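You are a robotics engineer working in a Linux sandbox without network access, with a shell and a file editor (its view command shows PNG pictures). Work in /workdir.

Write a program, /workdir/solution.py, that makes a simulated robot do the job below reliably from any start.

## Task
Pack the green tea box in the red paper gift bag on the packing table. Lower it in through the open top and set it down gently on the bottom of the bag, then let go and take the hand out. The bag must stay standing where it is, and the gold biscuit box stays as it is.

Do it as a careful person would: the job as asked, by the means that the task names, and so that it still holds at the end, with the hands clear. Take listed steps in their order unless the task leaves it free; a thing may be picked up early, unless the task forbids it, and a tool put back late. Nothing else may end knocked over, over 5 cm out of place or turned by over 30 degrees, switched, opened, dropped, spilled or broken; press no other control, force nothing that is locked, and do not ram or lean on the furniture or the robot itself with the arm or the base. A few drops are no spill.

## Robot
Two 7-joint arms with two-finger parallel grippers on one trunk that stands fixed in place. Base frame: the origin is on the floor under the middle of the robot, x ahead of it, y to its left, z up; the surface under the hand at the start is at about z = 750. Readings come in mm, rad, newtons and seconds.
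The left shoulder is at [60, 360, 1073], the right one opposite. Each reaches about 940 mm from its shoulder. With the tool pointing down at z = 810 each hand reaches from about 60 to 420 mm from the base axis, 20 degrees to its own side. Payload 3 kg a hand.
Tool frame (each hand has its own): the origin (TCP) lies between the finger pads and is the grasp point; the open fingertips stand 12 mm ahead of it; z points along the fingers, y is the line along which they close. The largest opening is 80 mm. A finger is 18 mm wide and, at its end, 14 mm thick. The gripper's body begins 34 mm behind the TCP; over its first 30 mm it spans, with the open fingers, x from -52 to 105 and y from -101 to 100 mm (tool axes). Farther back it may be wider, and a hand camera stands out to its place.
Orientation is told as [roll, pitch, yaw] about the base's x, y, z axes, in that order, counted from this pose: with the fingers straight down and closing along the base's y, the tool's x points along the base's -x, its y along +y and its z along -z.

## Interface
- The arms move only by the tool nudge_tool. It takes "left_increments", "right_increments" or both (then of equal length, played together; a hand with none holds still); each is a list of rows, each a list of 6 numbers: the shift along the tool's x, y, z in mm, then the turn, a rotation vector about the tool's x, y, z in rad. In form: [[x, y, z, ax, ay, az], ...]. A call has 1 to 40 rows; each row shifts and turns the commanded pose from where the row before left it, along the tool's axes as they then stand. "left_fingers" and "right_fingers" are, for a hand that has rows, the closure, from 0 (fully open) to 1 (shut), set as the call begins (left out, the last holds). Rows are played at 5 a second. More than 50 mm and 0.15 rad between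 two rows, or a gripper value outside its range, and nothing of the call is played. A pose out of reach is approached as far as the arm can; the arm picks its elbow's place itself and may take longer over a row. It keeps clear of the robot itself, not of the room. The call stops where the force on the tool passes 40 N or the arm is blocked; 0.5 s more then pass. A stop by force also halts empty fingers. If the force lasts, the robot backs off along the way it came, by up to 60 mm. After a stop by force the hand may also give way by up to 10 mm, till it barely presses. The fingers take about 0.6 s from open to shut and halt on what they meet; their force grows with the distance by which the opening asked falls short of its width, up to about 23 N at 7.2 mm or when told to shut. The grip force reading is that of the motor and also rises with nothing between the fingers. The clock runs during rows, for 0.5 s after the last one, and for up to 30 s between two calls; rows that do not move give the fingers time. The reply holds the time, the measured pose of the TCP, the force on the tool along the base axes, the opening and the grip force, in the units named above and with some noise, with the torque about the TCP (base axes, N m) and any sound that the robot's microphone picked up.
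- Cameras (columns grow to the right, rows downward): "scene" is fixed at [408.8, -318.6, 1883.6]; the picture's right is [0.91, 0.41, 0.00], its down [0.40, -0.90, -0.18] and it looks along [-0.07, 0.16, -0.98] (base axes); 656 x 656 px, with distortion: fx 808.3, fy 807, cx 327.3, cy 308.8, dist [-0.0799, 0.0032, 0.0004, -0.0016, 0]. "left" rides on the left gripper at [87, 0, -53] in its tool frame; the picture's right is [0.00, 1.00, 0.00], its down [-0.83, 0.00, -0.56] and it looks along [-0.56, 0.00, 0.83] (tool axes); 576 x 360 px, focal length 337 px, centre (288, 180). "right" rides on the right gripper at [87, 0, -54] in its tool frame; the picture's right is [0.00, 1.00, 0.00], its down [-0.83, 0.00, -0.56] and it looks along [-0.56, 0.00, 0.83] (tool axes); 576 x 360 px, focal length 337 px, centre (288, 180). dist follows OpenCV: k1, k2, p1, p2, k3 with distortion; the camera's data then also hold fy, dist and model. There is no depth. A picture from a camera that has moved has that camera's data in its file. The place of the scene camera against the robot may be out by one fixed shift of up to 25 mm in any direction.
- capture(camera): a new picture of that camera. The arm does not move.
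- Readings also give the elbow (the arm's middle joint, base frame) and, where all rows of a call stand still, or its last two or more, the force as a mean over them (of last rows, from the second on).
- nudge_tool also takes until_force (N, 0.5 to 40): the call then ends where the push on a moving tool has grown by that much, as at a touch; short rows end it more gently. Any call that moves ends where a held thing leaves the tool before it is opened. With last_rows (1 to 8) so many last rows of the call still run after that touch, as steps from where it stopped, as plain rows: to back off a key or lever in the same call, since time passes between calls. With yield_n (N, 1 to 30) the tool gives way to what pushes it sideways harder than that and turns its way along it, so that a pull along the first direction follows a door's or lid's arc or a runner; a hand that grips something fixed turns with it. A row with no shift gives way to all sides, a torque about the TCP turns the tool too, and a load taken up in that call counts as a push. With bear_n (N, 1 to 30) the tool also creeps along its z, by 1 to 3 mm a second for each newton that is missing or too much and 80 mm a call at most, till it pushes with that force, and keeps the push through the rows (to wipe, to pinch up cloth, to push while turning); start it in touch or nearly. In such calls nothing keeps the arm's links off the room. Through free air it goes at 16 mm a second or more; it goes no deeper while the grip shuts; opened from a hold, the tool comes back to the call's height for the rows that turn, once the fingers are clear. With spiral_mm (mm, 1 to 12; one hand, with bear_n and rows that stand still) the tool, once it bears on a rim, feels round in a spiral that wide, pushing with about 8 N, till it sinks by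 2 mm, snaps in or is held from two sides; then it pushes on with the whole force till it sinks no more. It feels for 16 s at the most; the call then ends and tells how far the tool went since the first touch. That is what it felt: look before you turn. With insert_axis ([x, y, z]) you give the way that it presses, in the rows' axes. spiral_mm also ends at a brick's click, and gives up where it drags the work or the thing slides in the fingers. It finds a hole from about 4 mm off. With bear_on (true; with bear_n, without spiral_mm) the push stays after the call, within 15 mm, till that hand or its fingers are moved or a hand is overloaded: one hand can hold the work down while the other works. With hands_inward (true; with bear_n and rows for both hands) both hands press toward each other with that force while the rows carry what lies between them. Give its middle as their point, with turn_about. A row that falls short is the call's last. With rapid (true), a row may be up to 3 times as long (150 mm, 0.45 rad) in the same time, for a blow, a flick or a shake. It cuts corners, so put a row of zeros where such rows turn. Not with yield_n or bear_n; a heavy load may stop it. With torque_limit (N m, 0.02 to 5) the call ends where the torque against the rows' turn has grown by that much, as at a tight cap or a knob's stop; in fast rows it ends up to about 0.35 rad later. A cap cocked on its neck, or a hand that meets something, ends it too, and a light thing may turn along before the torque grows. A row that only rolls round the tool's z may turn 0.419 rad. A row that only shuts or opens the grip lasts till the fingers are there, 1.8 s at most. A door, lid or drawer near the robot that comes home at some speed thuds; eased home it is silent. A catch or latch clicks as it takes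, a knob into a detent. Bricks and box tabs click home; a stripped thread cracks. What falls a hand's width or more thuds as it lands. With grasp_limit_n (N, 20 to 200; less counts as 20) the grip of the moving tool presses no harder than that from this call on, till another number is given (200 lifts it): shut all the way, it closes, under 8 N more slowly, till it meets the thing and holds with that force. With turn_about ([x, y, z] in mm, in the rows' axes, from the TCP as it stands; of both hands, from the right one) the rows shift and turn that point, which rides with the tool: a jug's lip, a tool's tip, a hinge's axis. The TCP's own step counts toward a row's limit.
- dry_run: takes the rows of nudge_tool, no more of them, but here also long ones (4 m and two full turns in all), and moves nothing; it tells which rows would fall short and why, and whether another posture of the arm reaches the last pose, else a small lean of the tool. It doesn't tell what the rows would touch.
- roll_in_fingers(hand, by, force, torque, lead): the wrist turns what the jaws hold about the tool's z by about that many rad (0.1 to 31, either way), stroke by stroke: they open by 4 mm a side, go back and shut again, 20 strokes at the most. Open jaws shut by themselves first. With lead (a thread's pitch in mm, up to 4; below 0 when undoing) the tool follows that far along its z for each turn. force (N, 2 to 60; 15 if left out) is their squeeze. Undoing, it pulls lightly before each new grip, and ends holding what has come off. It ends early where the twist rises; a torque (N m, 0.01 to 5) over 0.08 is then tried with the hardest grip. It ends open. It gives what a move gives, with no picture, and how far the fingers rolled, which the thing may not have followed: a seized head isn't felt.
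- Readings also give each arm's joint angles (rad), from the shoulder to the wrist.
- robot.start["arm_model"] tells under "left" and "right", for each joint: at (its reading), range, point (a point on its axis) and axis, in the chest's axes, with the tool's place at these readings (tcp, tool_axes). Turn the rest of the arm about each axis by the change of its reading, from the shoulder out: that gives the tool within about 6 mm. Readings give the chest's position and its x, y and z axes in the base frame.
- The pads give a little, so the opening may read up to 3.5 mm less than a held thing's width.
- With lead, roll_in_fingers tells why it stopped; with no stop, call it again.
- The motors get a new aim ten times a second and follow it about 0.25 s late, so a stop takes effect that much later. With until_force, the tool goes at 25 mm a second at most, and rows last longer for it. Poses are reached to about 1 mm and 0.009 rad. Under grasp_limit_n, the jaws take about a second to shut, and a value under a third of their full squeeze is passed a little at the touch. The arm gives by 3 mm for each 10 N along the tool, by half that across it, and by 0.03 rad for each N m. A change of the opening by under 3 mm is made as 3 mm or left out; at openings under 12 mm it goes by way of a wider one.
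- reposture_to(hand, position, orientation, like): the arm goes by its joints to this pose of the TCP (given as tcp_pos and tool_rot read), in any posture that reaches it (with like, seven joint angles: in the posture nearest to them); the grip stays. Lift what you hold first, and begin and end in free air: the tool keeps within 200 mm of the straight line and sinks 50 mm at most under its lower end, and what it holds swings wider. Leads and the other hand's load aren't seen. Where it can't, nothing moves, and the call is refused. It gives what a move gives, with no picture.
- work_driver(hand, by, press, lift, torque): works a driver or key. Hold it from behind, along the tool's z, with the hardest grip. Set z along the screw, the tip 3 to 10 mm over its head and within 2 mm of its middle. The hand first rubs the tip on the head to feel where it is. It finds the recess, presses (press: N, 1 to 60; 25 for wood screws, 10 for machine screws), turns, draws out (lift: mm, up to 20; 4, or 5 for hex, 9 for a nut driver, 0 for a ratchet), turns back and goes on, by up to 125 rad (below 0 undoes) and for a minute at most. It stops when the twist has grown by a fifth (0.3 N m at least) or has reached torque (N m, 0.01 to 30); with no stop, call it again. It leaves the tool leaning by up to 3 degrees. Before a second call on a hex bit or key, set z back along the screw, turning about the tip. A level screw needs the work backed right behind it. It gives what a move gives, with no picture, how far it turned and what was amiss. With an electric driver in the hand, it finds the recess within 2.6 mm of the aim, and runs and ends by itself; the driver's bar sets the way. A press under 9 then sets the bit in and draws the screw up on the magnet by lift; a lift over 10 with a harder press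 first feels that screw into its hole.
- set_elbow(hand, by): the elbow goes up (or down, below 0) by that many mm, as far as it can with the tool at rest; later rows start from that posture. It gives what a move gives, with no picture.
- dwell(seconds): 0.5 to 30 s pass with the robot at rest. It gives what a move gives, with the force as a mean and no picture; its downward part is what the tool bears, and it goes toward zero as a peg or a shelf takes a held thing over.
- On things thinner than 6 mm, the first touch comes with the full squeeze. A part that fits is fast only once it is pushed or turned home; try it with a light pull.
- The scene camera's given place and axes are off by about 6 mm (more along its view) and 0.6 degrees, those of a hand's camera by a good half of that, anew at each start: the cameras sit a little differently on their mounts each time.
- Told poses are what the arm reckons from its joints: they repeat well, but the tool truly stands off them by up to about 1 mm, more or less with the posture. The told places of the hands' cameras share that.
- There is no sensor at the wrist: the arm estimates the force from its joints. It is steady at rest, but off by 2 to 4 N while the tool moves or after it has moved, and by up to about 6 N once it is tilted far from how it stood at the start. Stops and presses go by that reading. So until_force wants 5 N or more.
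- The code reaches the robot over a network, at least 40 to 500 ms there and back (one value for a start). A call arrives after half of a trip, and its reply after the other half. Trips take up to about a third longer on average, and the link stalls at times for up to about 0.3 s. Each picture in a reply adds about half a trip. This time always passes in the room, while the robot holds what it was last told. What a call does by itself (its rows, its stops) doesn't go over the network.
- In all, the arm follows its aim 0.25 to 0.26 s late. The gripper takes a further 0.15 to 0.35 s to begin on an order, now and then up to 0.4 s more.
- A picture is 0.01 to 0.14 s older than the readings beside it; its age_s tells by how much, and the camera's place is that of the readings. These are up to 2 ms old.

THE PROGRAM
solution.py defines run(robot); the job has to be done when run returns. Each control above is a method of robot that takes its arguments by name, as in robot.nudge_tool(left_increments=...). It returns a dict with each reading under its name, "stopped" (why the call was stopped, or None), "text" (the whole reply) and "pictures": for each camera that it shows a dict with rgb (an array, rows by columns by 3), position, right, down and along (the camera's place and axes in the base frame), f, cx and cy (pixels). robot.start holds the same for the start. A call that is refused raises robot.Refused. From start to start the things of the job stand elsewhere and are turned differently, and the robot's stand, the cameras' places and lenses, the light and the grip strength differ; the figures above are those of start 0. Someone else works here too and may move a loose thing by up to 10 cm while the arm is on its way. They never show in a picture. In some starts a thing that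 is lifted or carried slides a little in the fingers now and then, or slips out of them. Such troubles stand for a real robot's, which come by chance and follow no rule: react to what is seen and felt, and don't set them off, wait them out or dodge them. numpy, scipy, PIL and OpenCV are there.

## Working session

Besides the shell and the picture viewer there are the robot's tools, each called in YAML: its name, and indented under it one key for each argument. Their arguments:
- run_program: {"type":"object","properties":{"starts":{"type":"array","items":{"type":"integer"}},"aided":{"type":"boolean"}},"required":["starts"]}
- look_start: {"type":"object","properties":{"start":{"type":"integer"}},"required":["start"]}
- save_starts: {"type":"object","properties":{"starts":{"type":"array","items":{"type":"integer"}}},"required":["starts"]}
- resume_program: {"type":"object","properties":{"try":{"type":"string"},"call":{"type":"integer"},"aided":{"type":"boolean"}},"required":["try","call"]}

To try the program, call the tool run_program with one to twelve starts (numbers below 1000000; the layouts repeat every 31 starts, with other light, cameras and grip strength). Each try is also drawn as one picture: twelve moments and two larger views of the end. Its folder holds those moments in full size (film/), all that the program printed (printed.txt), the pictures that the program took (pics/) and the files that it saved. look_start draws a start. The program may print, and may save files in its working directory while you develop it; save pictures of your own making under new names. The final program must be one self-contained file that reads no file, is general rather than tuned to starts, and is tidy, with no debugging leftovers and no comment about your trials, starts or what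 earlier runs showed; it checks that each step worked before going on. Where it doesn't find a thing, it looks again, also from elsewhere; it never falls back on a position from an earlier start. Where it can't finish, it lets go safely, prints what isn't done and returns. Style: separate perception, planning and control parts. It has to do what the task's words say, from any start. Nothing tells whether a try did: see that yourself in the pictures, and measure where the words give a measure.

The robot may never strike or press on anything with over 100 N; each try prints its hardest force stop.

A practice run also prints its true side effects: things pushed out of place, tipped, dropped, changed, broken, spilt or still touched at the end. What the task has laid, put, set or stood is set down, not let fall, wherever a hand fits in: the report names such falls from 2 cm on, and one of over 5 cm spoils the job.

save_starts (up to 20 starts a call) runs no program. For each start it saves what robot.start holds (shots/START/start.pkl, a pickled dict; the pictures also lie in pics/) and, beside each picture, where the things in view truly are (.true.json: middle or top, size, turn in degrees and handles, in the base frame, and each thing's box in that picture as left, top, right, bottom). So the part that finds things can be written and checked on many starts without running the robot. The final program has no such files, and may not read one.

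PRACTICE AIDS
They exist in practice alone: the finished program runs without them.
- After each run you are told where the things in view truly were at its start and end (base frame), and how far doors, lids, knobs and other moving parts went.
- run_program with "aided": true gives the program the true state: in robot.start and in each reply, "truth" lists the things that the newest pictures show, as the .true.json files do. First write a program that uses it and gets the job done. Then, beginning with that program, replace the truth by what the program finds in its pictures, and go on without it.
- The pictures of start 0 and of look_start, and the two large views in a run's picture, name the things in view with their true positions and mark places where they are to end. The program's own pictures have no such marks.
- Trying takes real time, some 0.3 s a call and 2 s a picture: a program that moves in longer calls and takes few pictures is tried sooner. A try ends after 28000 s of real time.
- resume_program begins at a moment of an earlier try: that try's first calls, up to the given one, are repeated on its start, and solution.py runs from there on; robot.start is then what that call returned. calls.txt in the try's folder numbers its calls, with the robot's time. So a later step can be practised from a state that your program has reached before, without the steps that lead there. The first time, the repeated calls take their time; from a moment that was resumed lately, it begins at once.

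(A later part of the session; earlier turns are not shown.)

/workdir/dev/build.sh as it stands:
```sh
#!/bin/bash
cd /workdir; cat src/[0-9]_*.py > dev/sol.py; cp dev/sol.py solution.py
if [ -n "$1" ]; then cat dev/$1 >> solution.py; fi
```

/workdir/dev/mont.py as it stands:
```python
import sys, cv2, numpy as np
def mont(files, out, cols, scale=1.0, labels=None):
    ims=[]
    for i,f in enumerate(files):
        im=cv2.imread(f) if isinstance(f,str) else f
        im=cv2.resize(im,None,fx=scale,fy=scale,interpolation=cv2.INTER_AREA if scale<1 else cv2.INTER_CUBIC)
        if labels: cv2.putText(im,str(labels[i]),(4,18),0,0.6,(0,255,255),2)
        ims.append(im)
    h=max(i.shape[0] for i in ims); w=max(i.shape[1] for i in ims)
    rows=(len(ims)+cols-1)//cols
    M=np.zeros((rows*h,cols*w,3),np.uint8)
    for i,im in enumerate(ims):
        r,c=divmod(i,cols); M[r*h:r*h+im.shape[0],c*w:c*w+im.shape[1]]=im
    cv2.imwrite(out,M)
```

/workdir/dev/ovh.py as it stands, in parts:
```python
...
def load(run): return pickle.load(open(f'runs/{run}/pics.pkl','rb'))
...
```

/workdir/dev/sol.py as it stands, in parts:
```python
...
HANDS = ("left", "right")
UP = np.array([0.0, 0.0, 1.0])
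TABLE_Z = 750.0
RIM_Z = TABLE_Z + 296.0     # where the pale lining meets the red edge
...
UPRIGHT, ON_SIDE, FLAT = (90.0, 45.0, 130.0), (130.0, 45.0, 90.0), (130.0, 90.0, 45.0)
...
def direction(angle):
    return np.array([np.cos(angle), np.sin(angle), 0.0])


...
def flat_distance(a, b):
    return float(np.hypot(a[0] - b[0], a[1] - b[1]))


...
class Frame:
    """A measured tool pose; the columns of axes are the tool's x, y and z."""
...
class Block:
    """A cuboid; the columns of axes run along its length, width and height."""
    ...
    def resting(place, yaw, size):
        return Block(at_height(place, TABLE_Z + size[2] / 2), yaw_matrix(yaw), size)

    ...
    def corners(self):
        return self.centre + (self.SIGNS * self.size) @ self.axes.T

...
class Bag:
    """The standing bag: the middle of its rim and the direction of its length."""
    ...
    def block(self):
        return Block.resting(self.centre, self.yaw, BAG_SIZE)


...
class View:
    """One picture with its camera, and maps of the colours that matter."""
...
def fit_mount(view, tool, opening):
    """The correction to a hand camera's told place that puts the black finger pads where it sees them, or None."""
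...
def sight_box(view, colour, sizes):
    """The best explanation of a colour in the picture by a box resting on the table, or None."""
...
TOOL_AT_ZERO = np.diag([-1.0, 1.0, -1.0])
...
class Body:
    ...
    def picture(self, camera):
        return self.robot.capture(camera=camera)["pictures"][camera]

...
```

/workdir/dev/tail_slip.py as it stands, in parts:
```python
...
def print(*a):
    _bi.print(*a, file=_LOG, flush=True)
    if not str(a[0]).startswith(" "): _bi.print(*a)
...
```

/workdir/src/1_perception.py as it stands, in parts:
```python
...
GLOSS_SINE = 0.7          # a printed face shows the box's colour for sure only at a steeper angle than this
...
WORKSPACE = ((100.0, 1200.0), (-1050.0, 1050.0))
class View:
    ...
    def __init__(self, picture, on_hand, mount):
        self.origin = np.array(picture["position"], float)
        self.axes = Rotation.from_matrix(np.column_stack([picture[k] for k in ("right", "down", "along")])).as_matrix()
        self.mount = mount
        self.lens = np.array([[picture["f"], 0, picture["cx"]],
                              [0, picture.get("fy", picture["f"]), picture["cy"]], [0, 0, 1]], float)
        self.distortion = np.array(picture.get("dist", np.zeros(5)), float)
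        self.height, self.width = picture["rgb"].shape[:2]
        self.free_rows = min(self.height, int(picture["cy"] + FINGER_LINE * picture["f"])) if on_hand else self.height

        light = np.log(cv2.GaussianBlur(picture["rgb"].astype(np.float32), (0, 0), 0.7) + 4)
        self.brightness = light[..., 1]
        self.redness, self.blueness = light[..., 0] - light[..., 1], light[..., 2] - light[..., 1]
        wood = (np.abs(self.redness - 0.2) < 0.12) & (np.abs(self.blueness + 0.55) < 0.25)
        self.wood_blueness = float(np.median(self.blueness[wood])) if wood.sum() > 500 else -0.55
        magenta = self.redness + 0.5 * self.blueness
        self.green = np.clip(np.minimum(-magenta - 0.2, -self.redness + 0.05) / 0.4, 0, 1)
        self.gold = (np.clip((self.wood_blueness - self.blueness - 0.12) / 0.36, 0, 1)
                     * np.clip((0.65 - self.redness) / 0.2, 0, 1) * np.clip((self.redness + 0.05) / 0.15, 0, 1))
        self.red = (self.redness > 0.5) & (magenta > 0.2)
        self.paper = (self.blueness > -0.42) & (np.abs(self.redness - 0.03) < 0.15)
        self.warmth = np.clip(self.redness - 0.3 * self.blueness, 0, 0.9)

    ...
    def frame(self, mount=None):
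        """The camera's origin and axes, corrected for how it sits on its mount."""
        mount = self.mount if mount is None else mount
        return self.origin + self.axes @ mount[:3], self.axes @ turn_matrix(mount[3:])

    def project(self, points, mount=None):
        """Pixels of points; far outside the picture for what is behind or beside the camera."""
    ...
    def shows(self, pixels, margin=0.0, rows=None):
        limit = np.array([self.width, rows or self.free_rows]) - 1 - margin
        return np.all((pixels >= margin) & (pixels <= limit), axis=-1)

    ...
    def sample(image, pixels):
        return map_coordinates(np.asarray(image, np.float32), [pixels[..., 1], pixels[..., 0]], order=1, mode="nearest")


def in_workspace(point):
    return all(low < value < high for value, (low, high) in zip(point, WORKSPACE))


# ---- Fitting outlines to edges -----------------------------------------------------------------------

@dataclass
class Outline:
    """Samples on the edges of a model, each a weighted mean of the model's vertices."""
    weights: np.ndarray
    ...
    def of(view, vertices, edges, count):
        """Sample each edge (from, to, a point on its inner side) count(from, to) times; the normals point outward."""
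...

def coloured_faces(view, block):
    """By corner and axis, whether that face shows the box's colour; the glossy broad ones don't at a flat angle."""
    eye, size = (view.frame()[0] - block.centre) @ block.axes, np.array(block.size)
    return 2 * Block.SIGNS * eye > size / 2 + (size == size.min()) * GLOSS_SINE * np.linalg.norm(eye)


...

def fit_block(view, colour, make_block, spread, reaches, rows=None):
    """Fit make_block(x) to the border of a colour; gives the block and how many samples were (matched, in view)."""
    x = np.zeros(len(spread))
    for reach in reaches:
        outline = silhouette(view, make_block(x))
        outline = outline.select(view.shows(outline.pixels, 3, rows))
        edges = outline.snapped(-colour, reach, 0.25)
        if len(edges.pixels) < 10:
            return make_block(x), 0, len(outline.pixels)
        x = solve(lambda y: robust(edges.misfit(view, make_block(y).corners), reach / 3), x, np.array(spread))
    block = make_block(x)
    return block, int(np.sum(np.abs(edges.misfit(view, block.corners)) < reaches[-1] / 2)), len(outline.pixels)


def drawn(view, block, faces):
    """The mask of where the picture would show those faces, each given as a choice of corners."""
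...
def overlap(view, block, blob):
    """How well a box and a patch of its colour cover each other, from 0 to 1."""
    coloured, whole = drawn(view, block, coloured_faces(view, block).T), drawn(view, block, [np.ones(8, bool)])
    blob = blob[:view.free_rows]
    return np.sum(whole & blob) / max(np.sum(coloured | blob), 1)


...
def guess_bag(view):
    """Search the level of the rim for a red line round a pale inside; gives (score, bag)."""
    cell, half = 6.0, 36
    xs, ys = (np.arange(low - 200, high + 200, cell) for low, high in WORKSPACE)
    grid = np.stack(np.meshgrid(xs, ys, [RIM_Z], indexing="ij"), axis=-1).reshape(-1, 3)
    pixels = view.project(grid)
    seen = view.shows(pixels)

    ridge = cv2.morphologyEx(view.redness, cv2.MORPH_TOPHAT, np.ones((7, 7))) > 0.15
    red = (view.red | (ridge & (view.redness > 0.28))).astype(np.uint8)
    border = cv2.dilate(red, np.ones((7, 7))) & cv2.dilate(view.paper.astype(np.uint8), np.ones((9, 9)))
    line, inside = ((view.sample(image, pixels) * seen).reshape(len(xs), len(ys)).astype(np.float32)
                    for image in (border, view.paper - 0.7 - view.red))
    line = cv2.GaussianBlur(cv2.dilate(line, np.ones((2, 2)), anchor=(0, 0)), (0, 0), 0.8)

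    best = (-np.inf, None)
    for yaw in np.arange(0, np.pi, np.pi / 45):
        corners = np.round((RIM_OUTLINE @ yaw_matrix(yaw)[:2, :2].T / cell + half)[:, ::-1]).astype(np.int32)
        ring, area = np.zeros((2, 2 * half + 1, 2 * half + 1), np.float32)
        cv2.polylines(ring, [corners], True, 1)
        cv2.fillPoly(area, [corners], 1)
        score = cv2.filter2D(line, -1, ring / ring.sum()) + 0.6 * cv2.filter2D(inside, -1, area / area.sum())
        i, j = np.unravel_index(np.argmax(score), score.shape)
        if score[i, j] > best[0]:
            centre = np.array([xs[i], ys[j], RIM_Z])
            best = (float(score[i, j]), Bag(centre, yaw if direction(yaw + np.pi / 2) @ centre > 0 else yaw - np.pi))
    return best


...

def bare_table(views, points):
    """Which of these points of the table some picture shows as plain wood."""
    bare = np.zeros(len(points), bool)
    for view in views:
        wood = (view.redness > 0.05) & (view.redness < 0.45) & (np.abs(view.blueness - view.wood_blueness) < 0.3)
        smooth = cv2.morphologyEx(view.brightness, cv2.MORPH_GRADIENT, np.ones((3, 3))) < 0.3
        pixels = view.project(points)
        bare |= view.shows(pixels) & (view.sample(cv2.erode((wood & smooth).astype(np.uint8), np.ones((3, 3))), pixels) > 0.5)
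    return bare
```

View /workdir/dev/m.png

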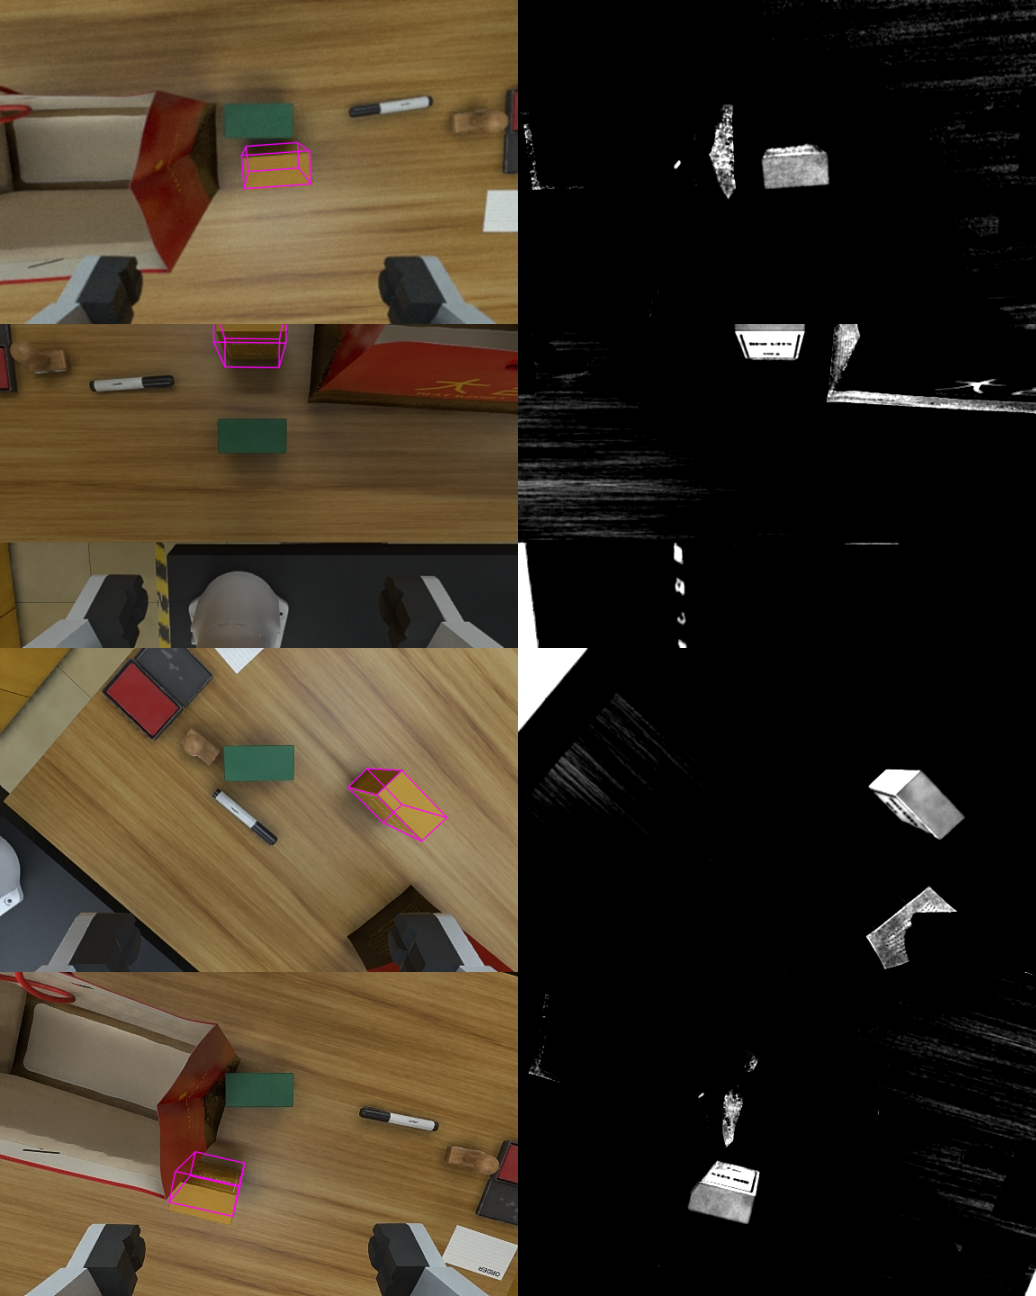

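```bash
cd /workdir; cat > dev/t_gloss.py <<'E'
import sys; sys.path.insert(0,'dev')
from ovh import *
import sol,glob
np.set_printoptions(suppress=True,precision=1,linewidth=200)
cases=[]
for r in sorted(glob.glob('runs/012*')):
    s=r.split('start')[1]; d=pickle.load(open(f'shots/{s}/start.pkl','rb')); M={}
    for h in HANDS:
        T0=Frame(np.array(d[h+'_tcp_pos']),Rotation.from_euler('xyz',d[h+'_tool_rot']).as_matrix()@TOOL_AT_ZERO)
        M[h]=fit_mount(View(d['pictures'][h],True,np.zeros(6)),T0,d[h+'_gripper_width'])
    n=0
    for k,p in enumerate(load(r[5:])):
        if p['cam']=='scene' or not 1180<p['state'][p['cam']+'_tcp_pos'][2]<1200 or n>=2: continue
        t=p['truth']; t=t['things'] if isinstance(t,dict) else t; t={x['name']:x for x in t}
        cases.append((s,k,View(p,True,M[p['cam']]),t)); n+=1
for name,col in (('biscuit box','gold'),('tea box','green')):
  for g in (0.7,0.25,0.12,0.0):
    sol.GLOSS_SINE=g; out=[]
    for s,k,v,t in cases:
        if name not in t or t[name]['tilt']: continue
        r=sight_box(v,getattr(v,col),(UPRIGHT,))
        if r and r.match>0.5: out.append(f"{s}:{flat_distance(r.block.centre,t[name]['centre']):.1f}/{r.match*100:.0f}{'' if r.whole else 'c'}")
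    print(name,g,' '.join(out))
print([ (s,t['biscuit box']['centre'],t['biscuit box']['size']) for s,k,v,t in cases if s=='12'][:1])
E
python3 dev/t_gloss.py
```

```text
biscuit box 0.7 10:2.3/79 11:3.1/74 11:12.3/82c 12:5.6/79 12:5.2/77 2:14.3/67c 3:3.4/70 5:4.1/86 5:3.7/90 6:6.3/67 6:9.1/61c 7:15.7/73c 8:13.0/76c 9:3.8/87c 9:1.9/79
biscuit box 0.25 10:2.3/79 11:3.1/74 11:12.3/82c 12:5.6/79 12:5.2/77 2:7.6/76c 3:3.4/70 5:4.1/86 5:3.7/90 6:6.3/67 6:9.1/61c 7:15.7/73c 8:13.0/76c 9:3.8/87c 9:1.9/79
biscuit box 0.12 10:2.4/92 11:3.3/78 11:1.1/80c 12:5.6/79 12:5.2/77 3:2.9/55 5:4.1/86 5:3.7/90 6:6.3/67 6:0.8/76c 7:10.7/57c 8:0.6/85c 9:3.8/87c 9:0.7/71
biscuit box 0.0 10:2.4/92 11:3.3/78 11:1.1/80c 12:5.1/62 12:4.9/63 2:5.8/66c 3:2.5/57 5:4.1/86 5:3.7/90 6:5.4/63 6:0.8/76c 7:10.7/57c 8:0.6/85c 9:3.8/87c 9:0.7/71
tea box 0.7 10:2.8/96 11:2.1/95 11:1.2/95 12:1.8/94 12:1.5/91 2:1.7/94 2:2.6/92 3:0.8/95 4:0.9/77 5:2.0/81 5:2.1/80 6:3.4/93 6:2.9/86 7:3.0/85 8:1.6/93 9:1.6/93 9:1.5/94
tea box 0.25 10:2.8/96 11:2.1/95 11:1.2/95 12:1.8/94 12:1.5/91 2:1.7/94 2:2.6/92 3:0.8/95 4:0.9/77 5:2.0/81 5:2.1/80 6:3.4/93 6:2.9/86 7:3.0/85 8:1.6/93 9:1.6/93 9:1.5/94
tea box 0.12 10:2.8/96 11:2.1/95 11:1.2/95 12:1.8/94 12:1.5/91 2:1.7/94 2:2.6/92 3:0.8/95 4:0.9/77 5:2.0/81 5:2.1/80 6:3.4/93 6:2.9/86 7:3.0/85 8:1.6/93 9:1.6/93 9:1.5/94
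tea box 0.0 10:2.8/96 11:2.1/95 11:1.2/95 12:1.8/94 12:1.5/91 2:1.7/94 2:2.6/92 3:0.8/95 4:0.9/77 5:2.0/81 5:2.1/80 6:3.4/93 6:2.9/86 7:3.0/85 8:1.6/93 9:1.6/93 9:1.5/94
[('12', [539.0, -70.0, 815.0], [90.0, 45.0, 130.0])]
```

```bash
cd /workdir; cp -r src dev/src_v1; python3 - <<'E'
s=open('src/1_perception.py').read()
a=s.index('def coloured_faces'); b=s.index('def fit_block')
s=s[:a]+'''def faces_shown(view, block):
    """By corner and axis, whether that face is in sight, and whether it shows the box's colour for sure."""
    eye, size = (view.frame()[0] - block.centre) @ block.axes, np.array(block.size)
    ahead = 2 * Block.SIGNS * eye - size / 2
    return ahead > 0, ahead > (size == size.min()) * GLOSS_SINE * np.linalg.norm(eye)


def silhouette(view, block):
    """The edges of a box that bound its colour in the picture."""
    (in_sight, coloured), corners, edges = faces_shown(view, block), block.corners, []
    for a, (axis, step) in product(range(8), enumerate((4, 2, 1))):
        faces = [other for other in range(3) if other != axis and in_sight[a, other]]
        if not a & step and len(faces) == 1 and coloured[a, faces[0]]:
            edges.append((a, a + step, corners[coloured[:, faces[0]]].mean(axis=0)))
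    pixels = view.project(corners)
    return Outline.of(view, corners, edges, lambda a, b: int(np.clip(np.linalg.norm(pixels[a] - pixels[b]) / 3, 1, 120)))


'''+s[b:]
s=s.replace("drawn(view, block, coloured_faces(view, block).T)","drawn(view, block, faces_shown(view, block)[1].T)")
a=s.index('def bare_table')
s=s[:a]+'''class Clutter:
    """Whatever may lie on the table where no picture shows plain wood, taken to be as tall as a small thing can be."""
    CELL, TOP = 5.0, TABLE_Z + 85.0

    def __init__(self, views, tea):
        grid = level_grid(self.CELL, TABLE_Z)
        points = grid.reshape(-1, 3)
        bare = tea.distance(points) < 20.0
        for view in views:
            wood = (view.redness > 0.05) & (view.redness < 0.45) & (np.abs(view.blueness - view.wood_blueness) < 0.3)
            smooth = cv2.morphologyEx(view.brightness, cv2.MORPH_GRADIENT, np.ones((3, 3))) < 0.3
            pixels = view.project(points)
            bare |= view.shows(pixels) & (view.sample(cv2.erode((wood & smooth).astype(np.uint8), np.ones((3, 3))), pixels) > 0.5)
        bare = cv2.morphologyEx(bare.reshape(grid.shape[:2]).astype(np.uint8), cv2.MORPH_CLOSE, np.ones((3, 3)))
        self.corner, self.room = grid[0, 0, :2], self.CELL * cv2.distanceTransform(bare, cv2.DIST_L2, 5)

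    def distance(self, points):
        room = map_coordinates(self.room, (points[:, :2] - self.corner).T / self.CELL, order=1)
        return np.hypot(room, np.maximum(points[:, 2] - self.TOP, 0))
'''
s=s.replace('''def in_workspace(point):
    return all(low < value < high for value, (low, high) in zip(point, WORKSPACE))
''','''def in_workspace(point):
    return all(low < value < high for value, (low, high) in zip(point, WORKSPACE))


def level_grid(cell, z, border=0.0):
    """Points all over the workspace at that height, by x and y."""
    xs, ys = (np.arange(low - border, high + border, cell) for low, high in WORKSPACE)
    return np.stack(np.meshgrid(xs, ys, indexing="ij") + (np.full((len(xs), len(ys)), z),), axis=-1)
''')
s=s.replace('''    xs, ys = (np.arange(low - 200, high + 200, cell) for low, high in WORKSPACE)
    grid = np.stack(np.meshgrid(xs, ys, [RIM_Z], indexing="ij"), axis=-1).reshape(-1, 3)
    pixels = view.project(grid)
''','''    grid = level_grid(cell, RIM_Z, 200.0)
    pixels = view.project(grid.reshape(-1, 3))
''').replace(".reshape(len(xs), len(ys)).astype(np.float32)",".reshape(grid.shape[:2]).astype(np.float32)").replace('''        i, j = np.unravel_index(np.argmax(score), score.shape)
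        if score[i, j] > best[0]:
            centre = np.array([xs[i], ys[j], RIM_Z])
            best = (float(score[i, j]), Bag(centre, yaw if direction(yaw + np.pi / 2) @ centre > 0 else yaw - np.pi))
''','''        if score.max() > best[0]:
            centre = grid[np.unravel_index(np.argmax(score), score.shape)]
            best = (float(score.max()), Bag(centre, yaw if direction(yaw + np.pi / 2) @ centre > 0 else yaw - np.pi))
''')
s=s.replace('np.stack(np.meshgrid(xs, ys, indexing="ij") + (np.full((len(xs), len(ys)), z),), axis=-1)','np.stack(np.meshgrid(xs, ys, [z], indexing="ij"), axis=-1)[:, :, 0]')
open('src/1_perception.py','w').write(s)
E
bash dev/build.sh; sed -i 's/for g in (0.7,0.25,0.12,0.0)/for g in (0.7,0.4)/' dev/t_gloss.py; cat >> dev/t_gloss.py <<'E'
ims=[]; seen=set()
for s,k,v,t in cases:
    if s in seen or 'tea box' not in t: continue
    seen.add(s); c=t['tea box']['centre']; C=Clutter([v],Block.resting(c,np.radians(t['tea box']['yaw']),UPRIGHT))
    g=level_grid(2.5,TABLE_Z); px=v.project(g.reshape(-1,3)); rgb=load(f'012_start{s}')[k]['rgb']
    im=np.stack([v.sample(rgb[...,i],px)*v.shows(px) for i in (2,1,0)],-1).reshape(*g.shape).astype(np.uint8)
    d=C.distance(g.reshape(-1,3)).reshape(g.shape[:2]); im[d<2]=im[d<2]//2+np.array([127,0,0],np.uint8)
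    i,j=int((c[0]-100)/2.5),int((c[1]+1050)/2.5); im=np.pad(im,((200,200),(200,200),(0,0))); ims.append(im[i+80:i+320,j+40:j+360][::-1,::-1].copy())
mont(ims,'dev/m.png',4)
E
python3 dev/t_gloss.py; sed -n 1,40p dev/t_start.py
```

```text
biscuit box 0.7 10:2.2/96 11:3.1/84 11:12.9/58c 12:5.5/78 12:5.2/78 3:3.1/73 5:4.1/86 5:3.7/90 6:6.1/74 6:3.3/76c 7:19.2/64c 8:6.9/69c 9:3.8/87c 9:1.8/84
biscuit box 0.4 10:2.2/96 11:3.1/84 11:12.9/58c 12:5.5/78 12:5.2/78 3:3.1/73 5:4.1/86 5:3.7/90 6:6.1/74 6:3.3/76c 7:19.2/64c 8:6.9/69c 9:3.8/87c 9:1.8/84
tea box 0.7 10:2.8/96 11:2.1/95 11:1.2/95 12:1.8/94 12:1.5/91 2:1.7/94 2:2.6/92 3:0.8/95 4:0.9/77 5:2.0/81 5:2.1/80 6:3.4/93 6:2.9/86 7:3.0/85 8:1.6/93 9:1.6/93 9:1.5/94
tea box 0.4 10:2.8/96 11:2.1/95 11:1.2/95 12:1.8/94 12:1.5/91 2:1.7/94 2:2.6/92 3:0.8/95 4:0.9/77 5:2.0/81 5:2.1/80 6:3.4/93 6:2.9/86 7:3.0/85 8:1.6/93 9:1.6/93 9:1.5/94
[('12', [539.0, -70.0, 815.0], [90.0, 45.0, 130.0])]
import sys,pickle,json,time; sys.path.insert(0,'dev')
from sol import *
def truth(i):
    T={}
    for c in ['scene','left','right']:
        for t in json.load(open(f'shots/{i}/pics/000_{c}.true.json'))['things']: T[t['name']]=t
    c=np.array(T['red gift bag']['corners']); d=c[2]+c[3]-c[0]-c[1]
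    return T['tea box'],c.mean(0),azimuth(d)
if __name__=='__main__':
  for i in range(int(sys.argv[1]),int(sys.argv[2])):
    d=pickle.load(open(f'shots/{i}/start.pkl','rb')); tea,bc,by=truth(i); s=f'{i:2d}'; t0=time.time()
    for c in ('scene','left','right'):
        v=View(d['pictures'][c],c!='scene',np.zeros(6))
        sc,b=guess_bag(v)
        s+=f' | {c[0]} bag {sc:.2f} {flat_distance(b.centre,bc):4.0f} {np.degrees(wrap(b.yaw-by,np.pi)):3.0f}'
        g=sight_box(v,v.green,(UPRIGHT,ON_SIDE,FLAT))
        s+=f' tea {g.match:.2f}{"W" if g.whole else " "}{g.block.size[2]:3.0f} {flat_distance(g.block.centre,tea["centre"]):3.0f} {np.degrees(wrap(g.block.yaw-np.radians(tea["yaw"]),np.pi)):3.0f}' if g else ' tea none'+' '*12
    print(s,f'{time.time()-t0:.1f}')
```

View /workdir/dev/m.png

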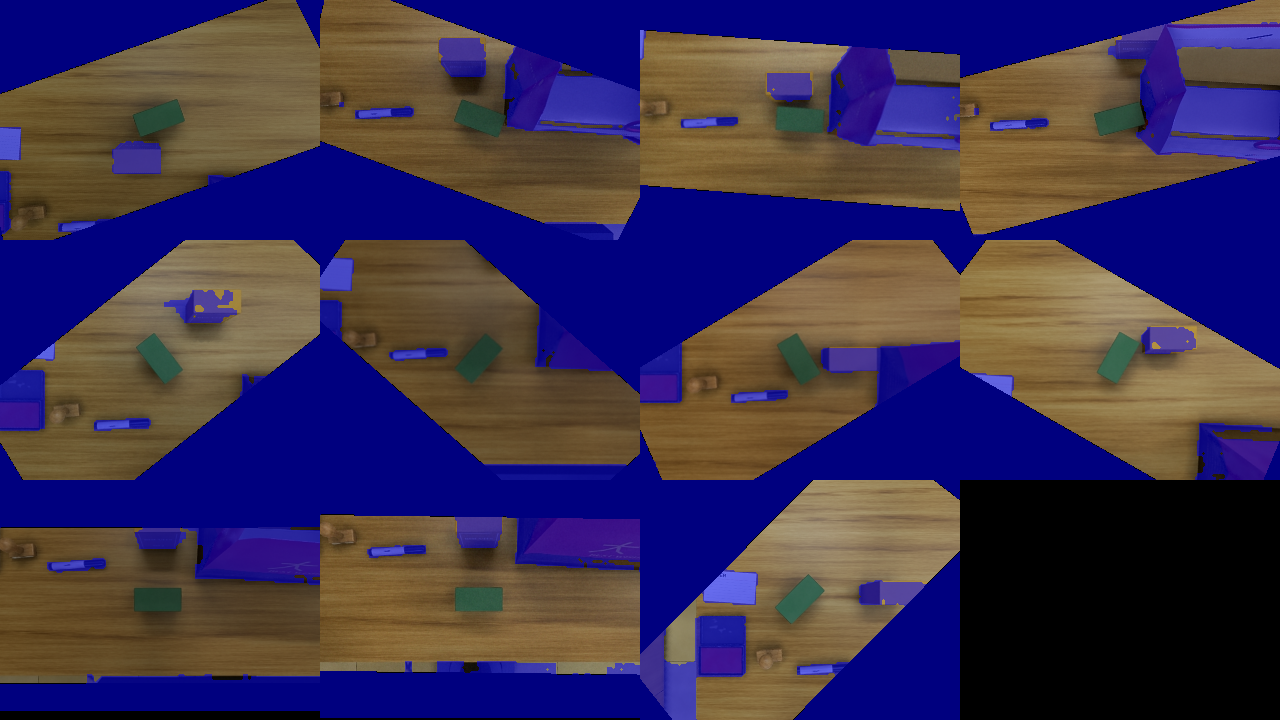

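```bash
cd /workdir; cat > dev/t_cl.py <<'E'
import sys; sys.path.insert(0,'dev')
from ovh import *
ims=[]
def med(im,k,lo,hi): 
    u=np.clip((im-lo)/(hi-lo)*255,0,255).astype(np.uint8); return cv2.medianBlur(u,k).astype(np.float32)/255*(hi-lo)+lo
for run,k in (('012_start9',1),('012_start7',1),('012_start5',1),('012_start3',1)):
    p=load(run)[k]; v=View(p,True,np.zeros(6))
    B=lambda im,s: cv2.GaussianBlur(im,(0,0),s)
    db=B(v.brightness,1)-med(v.brightness,61,1,5.6); hue=v.redness+0.45*v.blueness; dh=B(hue,2)-med(hue,61,-1,1); dbl=B(v.blueness,2)-med(v.blueness,61,-1.5,0.5)
    f=lambda im,s: cv2.cvtColor(np.clip(128+im/s*127,0,255).astype(np.uint8),cv2.COLOR_GRAY2BGR)[:260]
    ims+=[np.ascontiguousarray(p['rgb'][:260,:,::-1]),f(db,0.5),f(dh,0.15),f(dbl,0.25)]
mont(ims,'dev/m.png',4,0.62)
E
python3 dev/t_cl.py
```

```text
(no output)
```

View /workdir/dev/m.png

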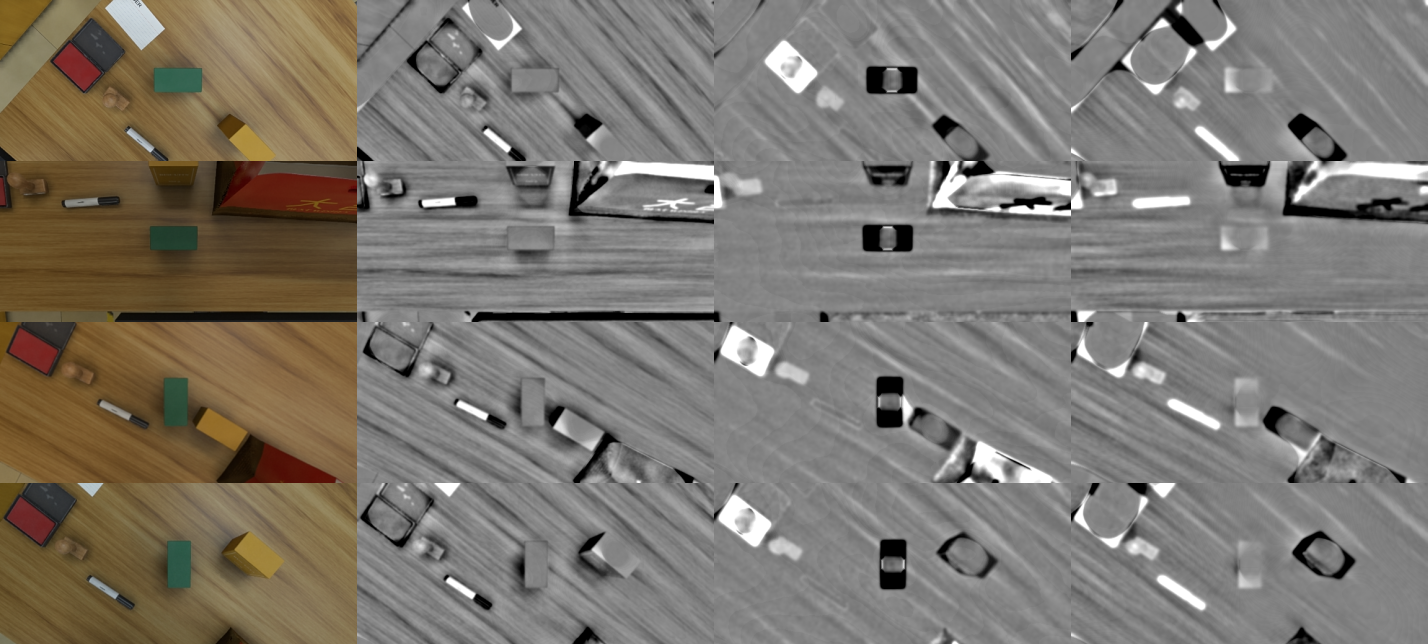

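```bash
cd /workdir; python3 - <<'E'
s=open('src/1_perception.py').read()
a=s.index('class Clutter')
s=s[:a]+'''def plain_wood(view):
    """The mask of where a picture shows the table's wood, smooth and of the same hue as round about."""
    wood = (view.redness > 0.05) & (view.redness < 0.45) & (np.abs(view.blueness - view.wood_blueness) < 0.3)
    smooth = cv2.morphologyEx(view.brightness, cv2.MORPH_GRADIENT, np.ones((3, 3))) < 0.3
    hue = np.clip(128 + 400 * cv2.GaussianBlur(view.magenta, (0, 0), 2), 0, 255).astype(np.uint8)
    other_wood = cv2.morphologyEx(cv2.subtract(hue, cv2.medianBlur(hue, 71)), cv2.MORPH_OPEN, np.ones((9, 9))) > 18
    return cv2.erode((wood & smooth & ~other_wood).astype(np.uint8), np.ones((3, 3)))


class Clutter:
    """Whatever may lie round the tea box where no picture shows plain wood, taken to be as tall as small things get."""
    CELL, TOP = 5.0, TABLE_Z + 85.0

    def __init__(self, views, tea):
        grid = level_grid(self.CELL, TABLE_Z)
        points = grid.reshape(-1, 3)
        bare = tea.distance(points) < 20.0
        for view in views:
            pixels = view.project(points)
            bare |= view.shows(pixels) & (view.sample(plain_wood(view), pixels) > 0.5)
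        bare = cv2.morphologyEx(bare.reshape(grid.shape[:2]).astype(np.uint8), cv2.MORPH_CLOSE, np.ones((2, 2)))
        patches = cv2.connectedComponents(cv2.morphologyEx(bare, cv2.MORPH_OPEN, np.ones((5, 5))), connectivity=4)[1]
        table = patches == patches.flat[np.argmin(tea.distance(points + UP))]
        self.corner, self.room = grid[0, 0, :2], self.CELL * cv2.distanceTransform(table.astype(np.uint8), cv2.DIST_L2, 5)

    def distance(self, points):
        room = map_coordinates(self.room, (points[:, :2] - self.corner).T / self.CELL, order=1)
        return np.hypot(room, np.maximum(points[:, 2] - self.TOP, 0))
'''
s=s.replace("cv2.MORPH_CLOSE, np.ones((2, 2)))\n        patches","cv2.MORPH_CLOSE, np.ones((3, 3)))\n        patches")
s=s.replace("        magenta = self.redness + 0.5 * self.blueness\n","        self.magenta = self.redness + 0.5 * self.blueness\n").replace("np.minimum(-magenta - 0.2","np.minimum(-self.magenta - 0.2").replace("& (magenta > 0.2)","& (self.magenta > 0.2)")
open('src/1_perception.py','w').write(s)
E
bash dev/build.sh; sed -i 's/for g in (0.7,0.4)/for g in ()/' dev/t_gloss.py; python3 dev/t_gloss.py
```

```text
[('12', [539.0, -70.0, 815.0], [90.0, 45.0, 130.0])]
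```

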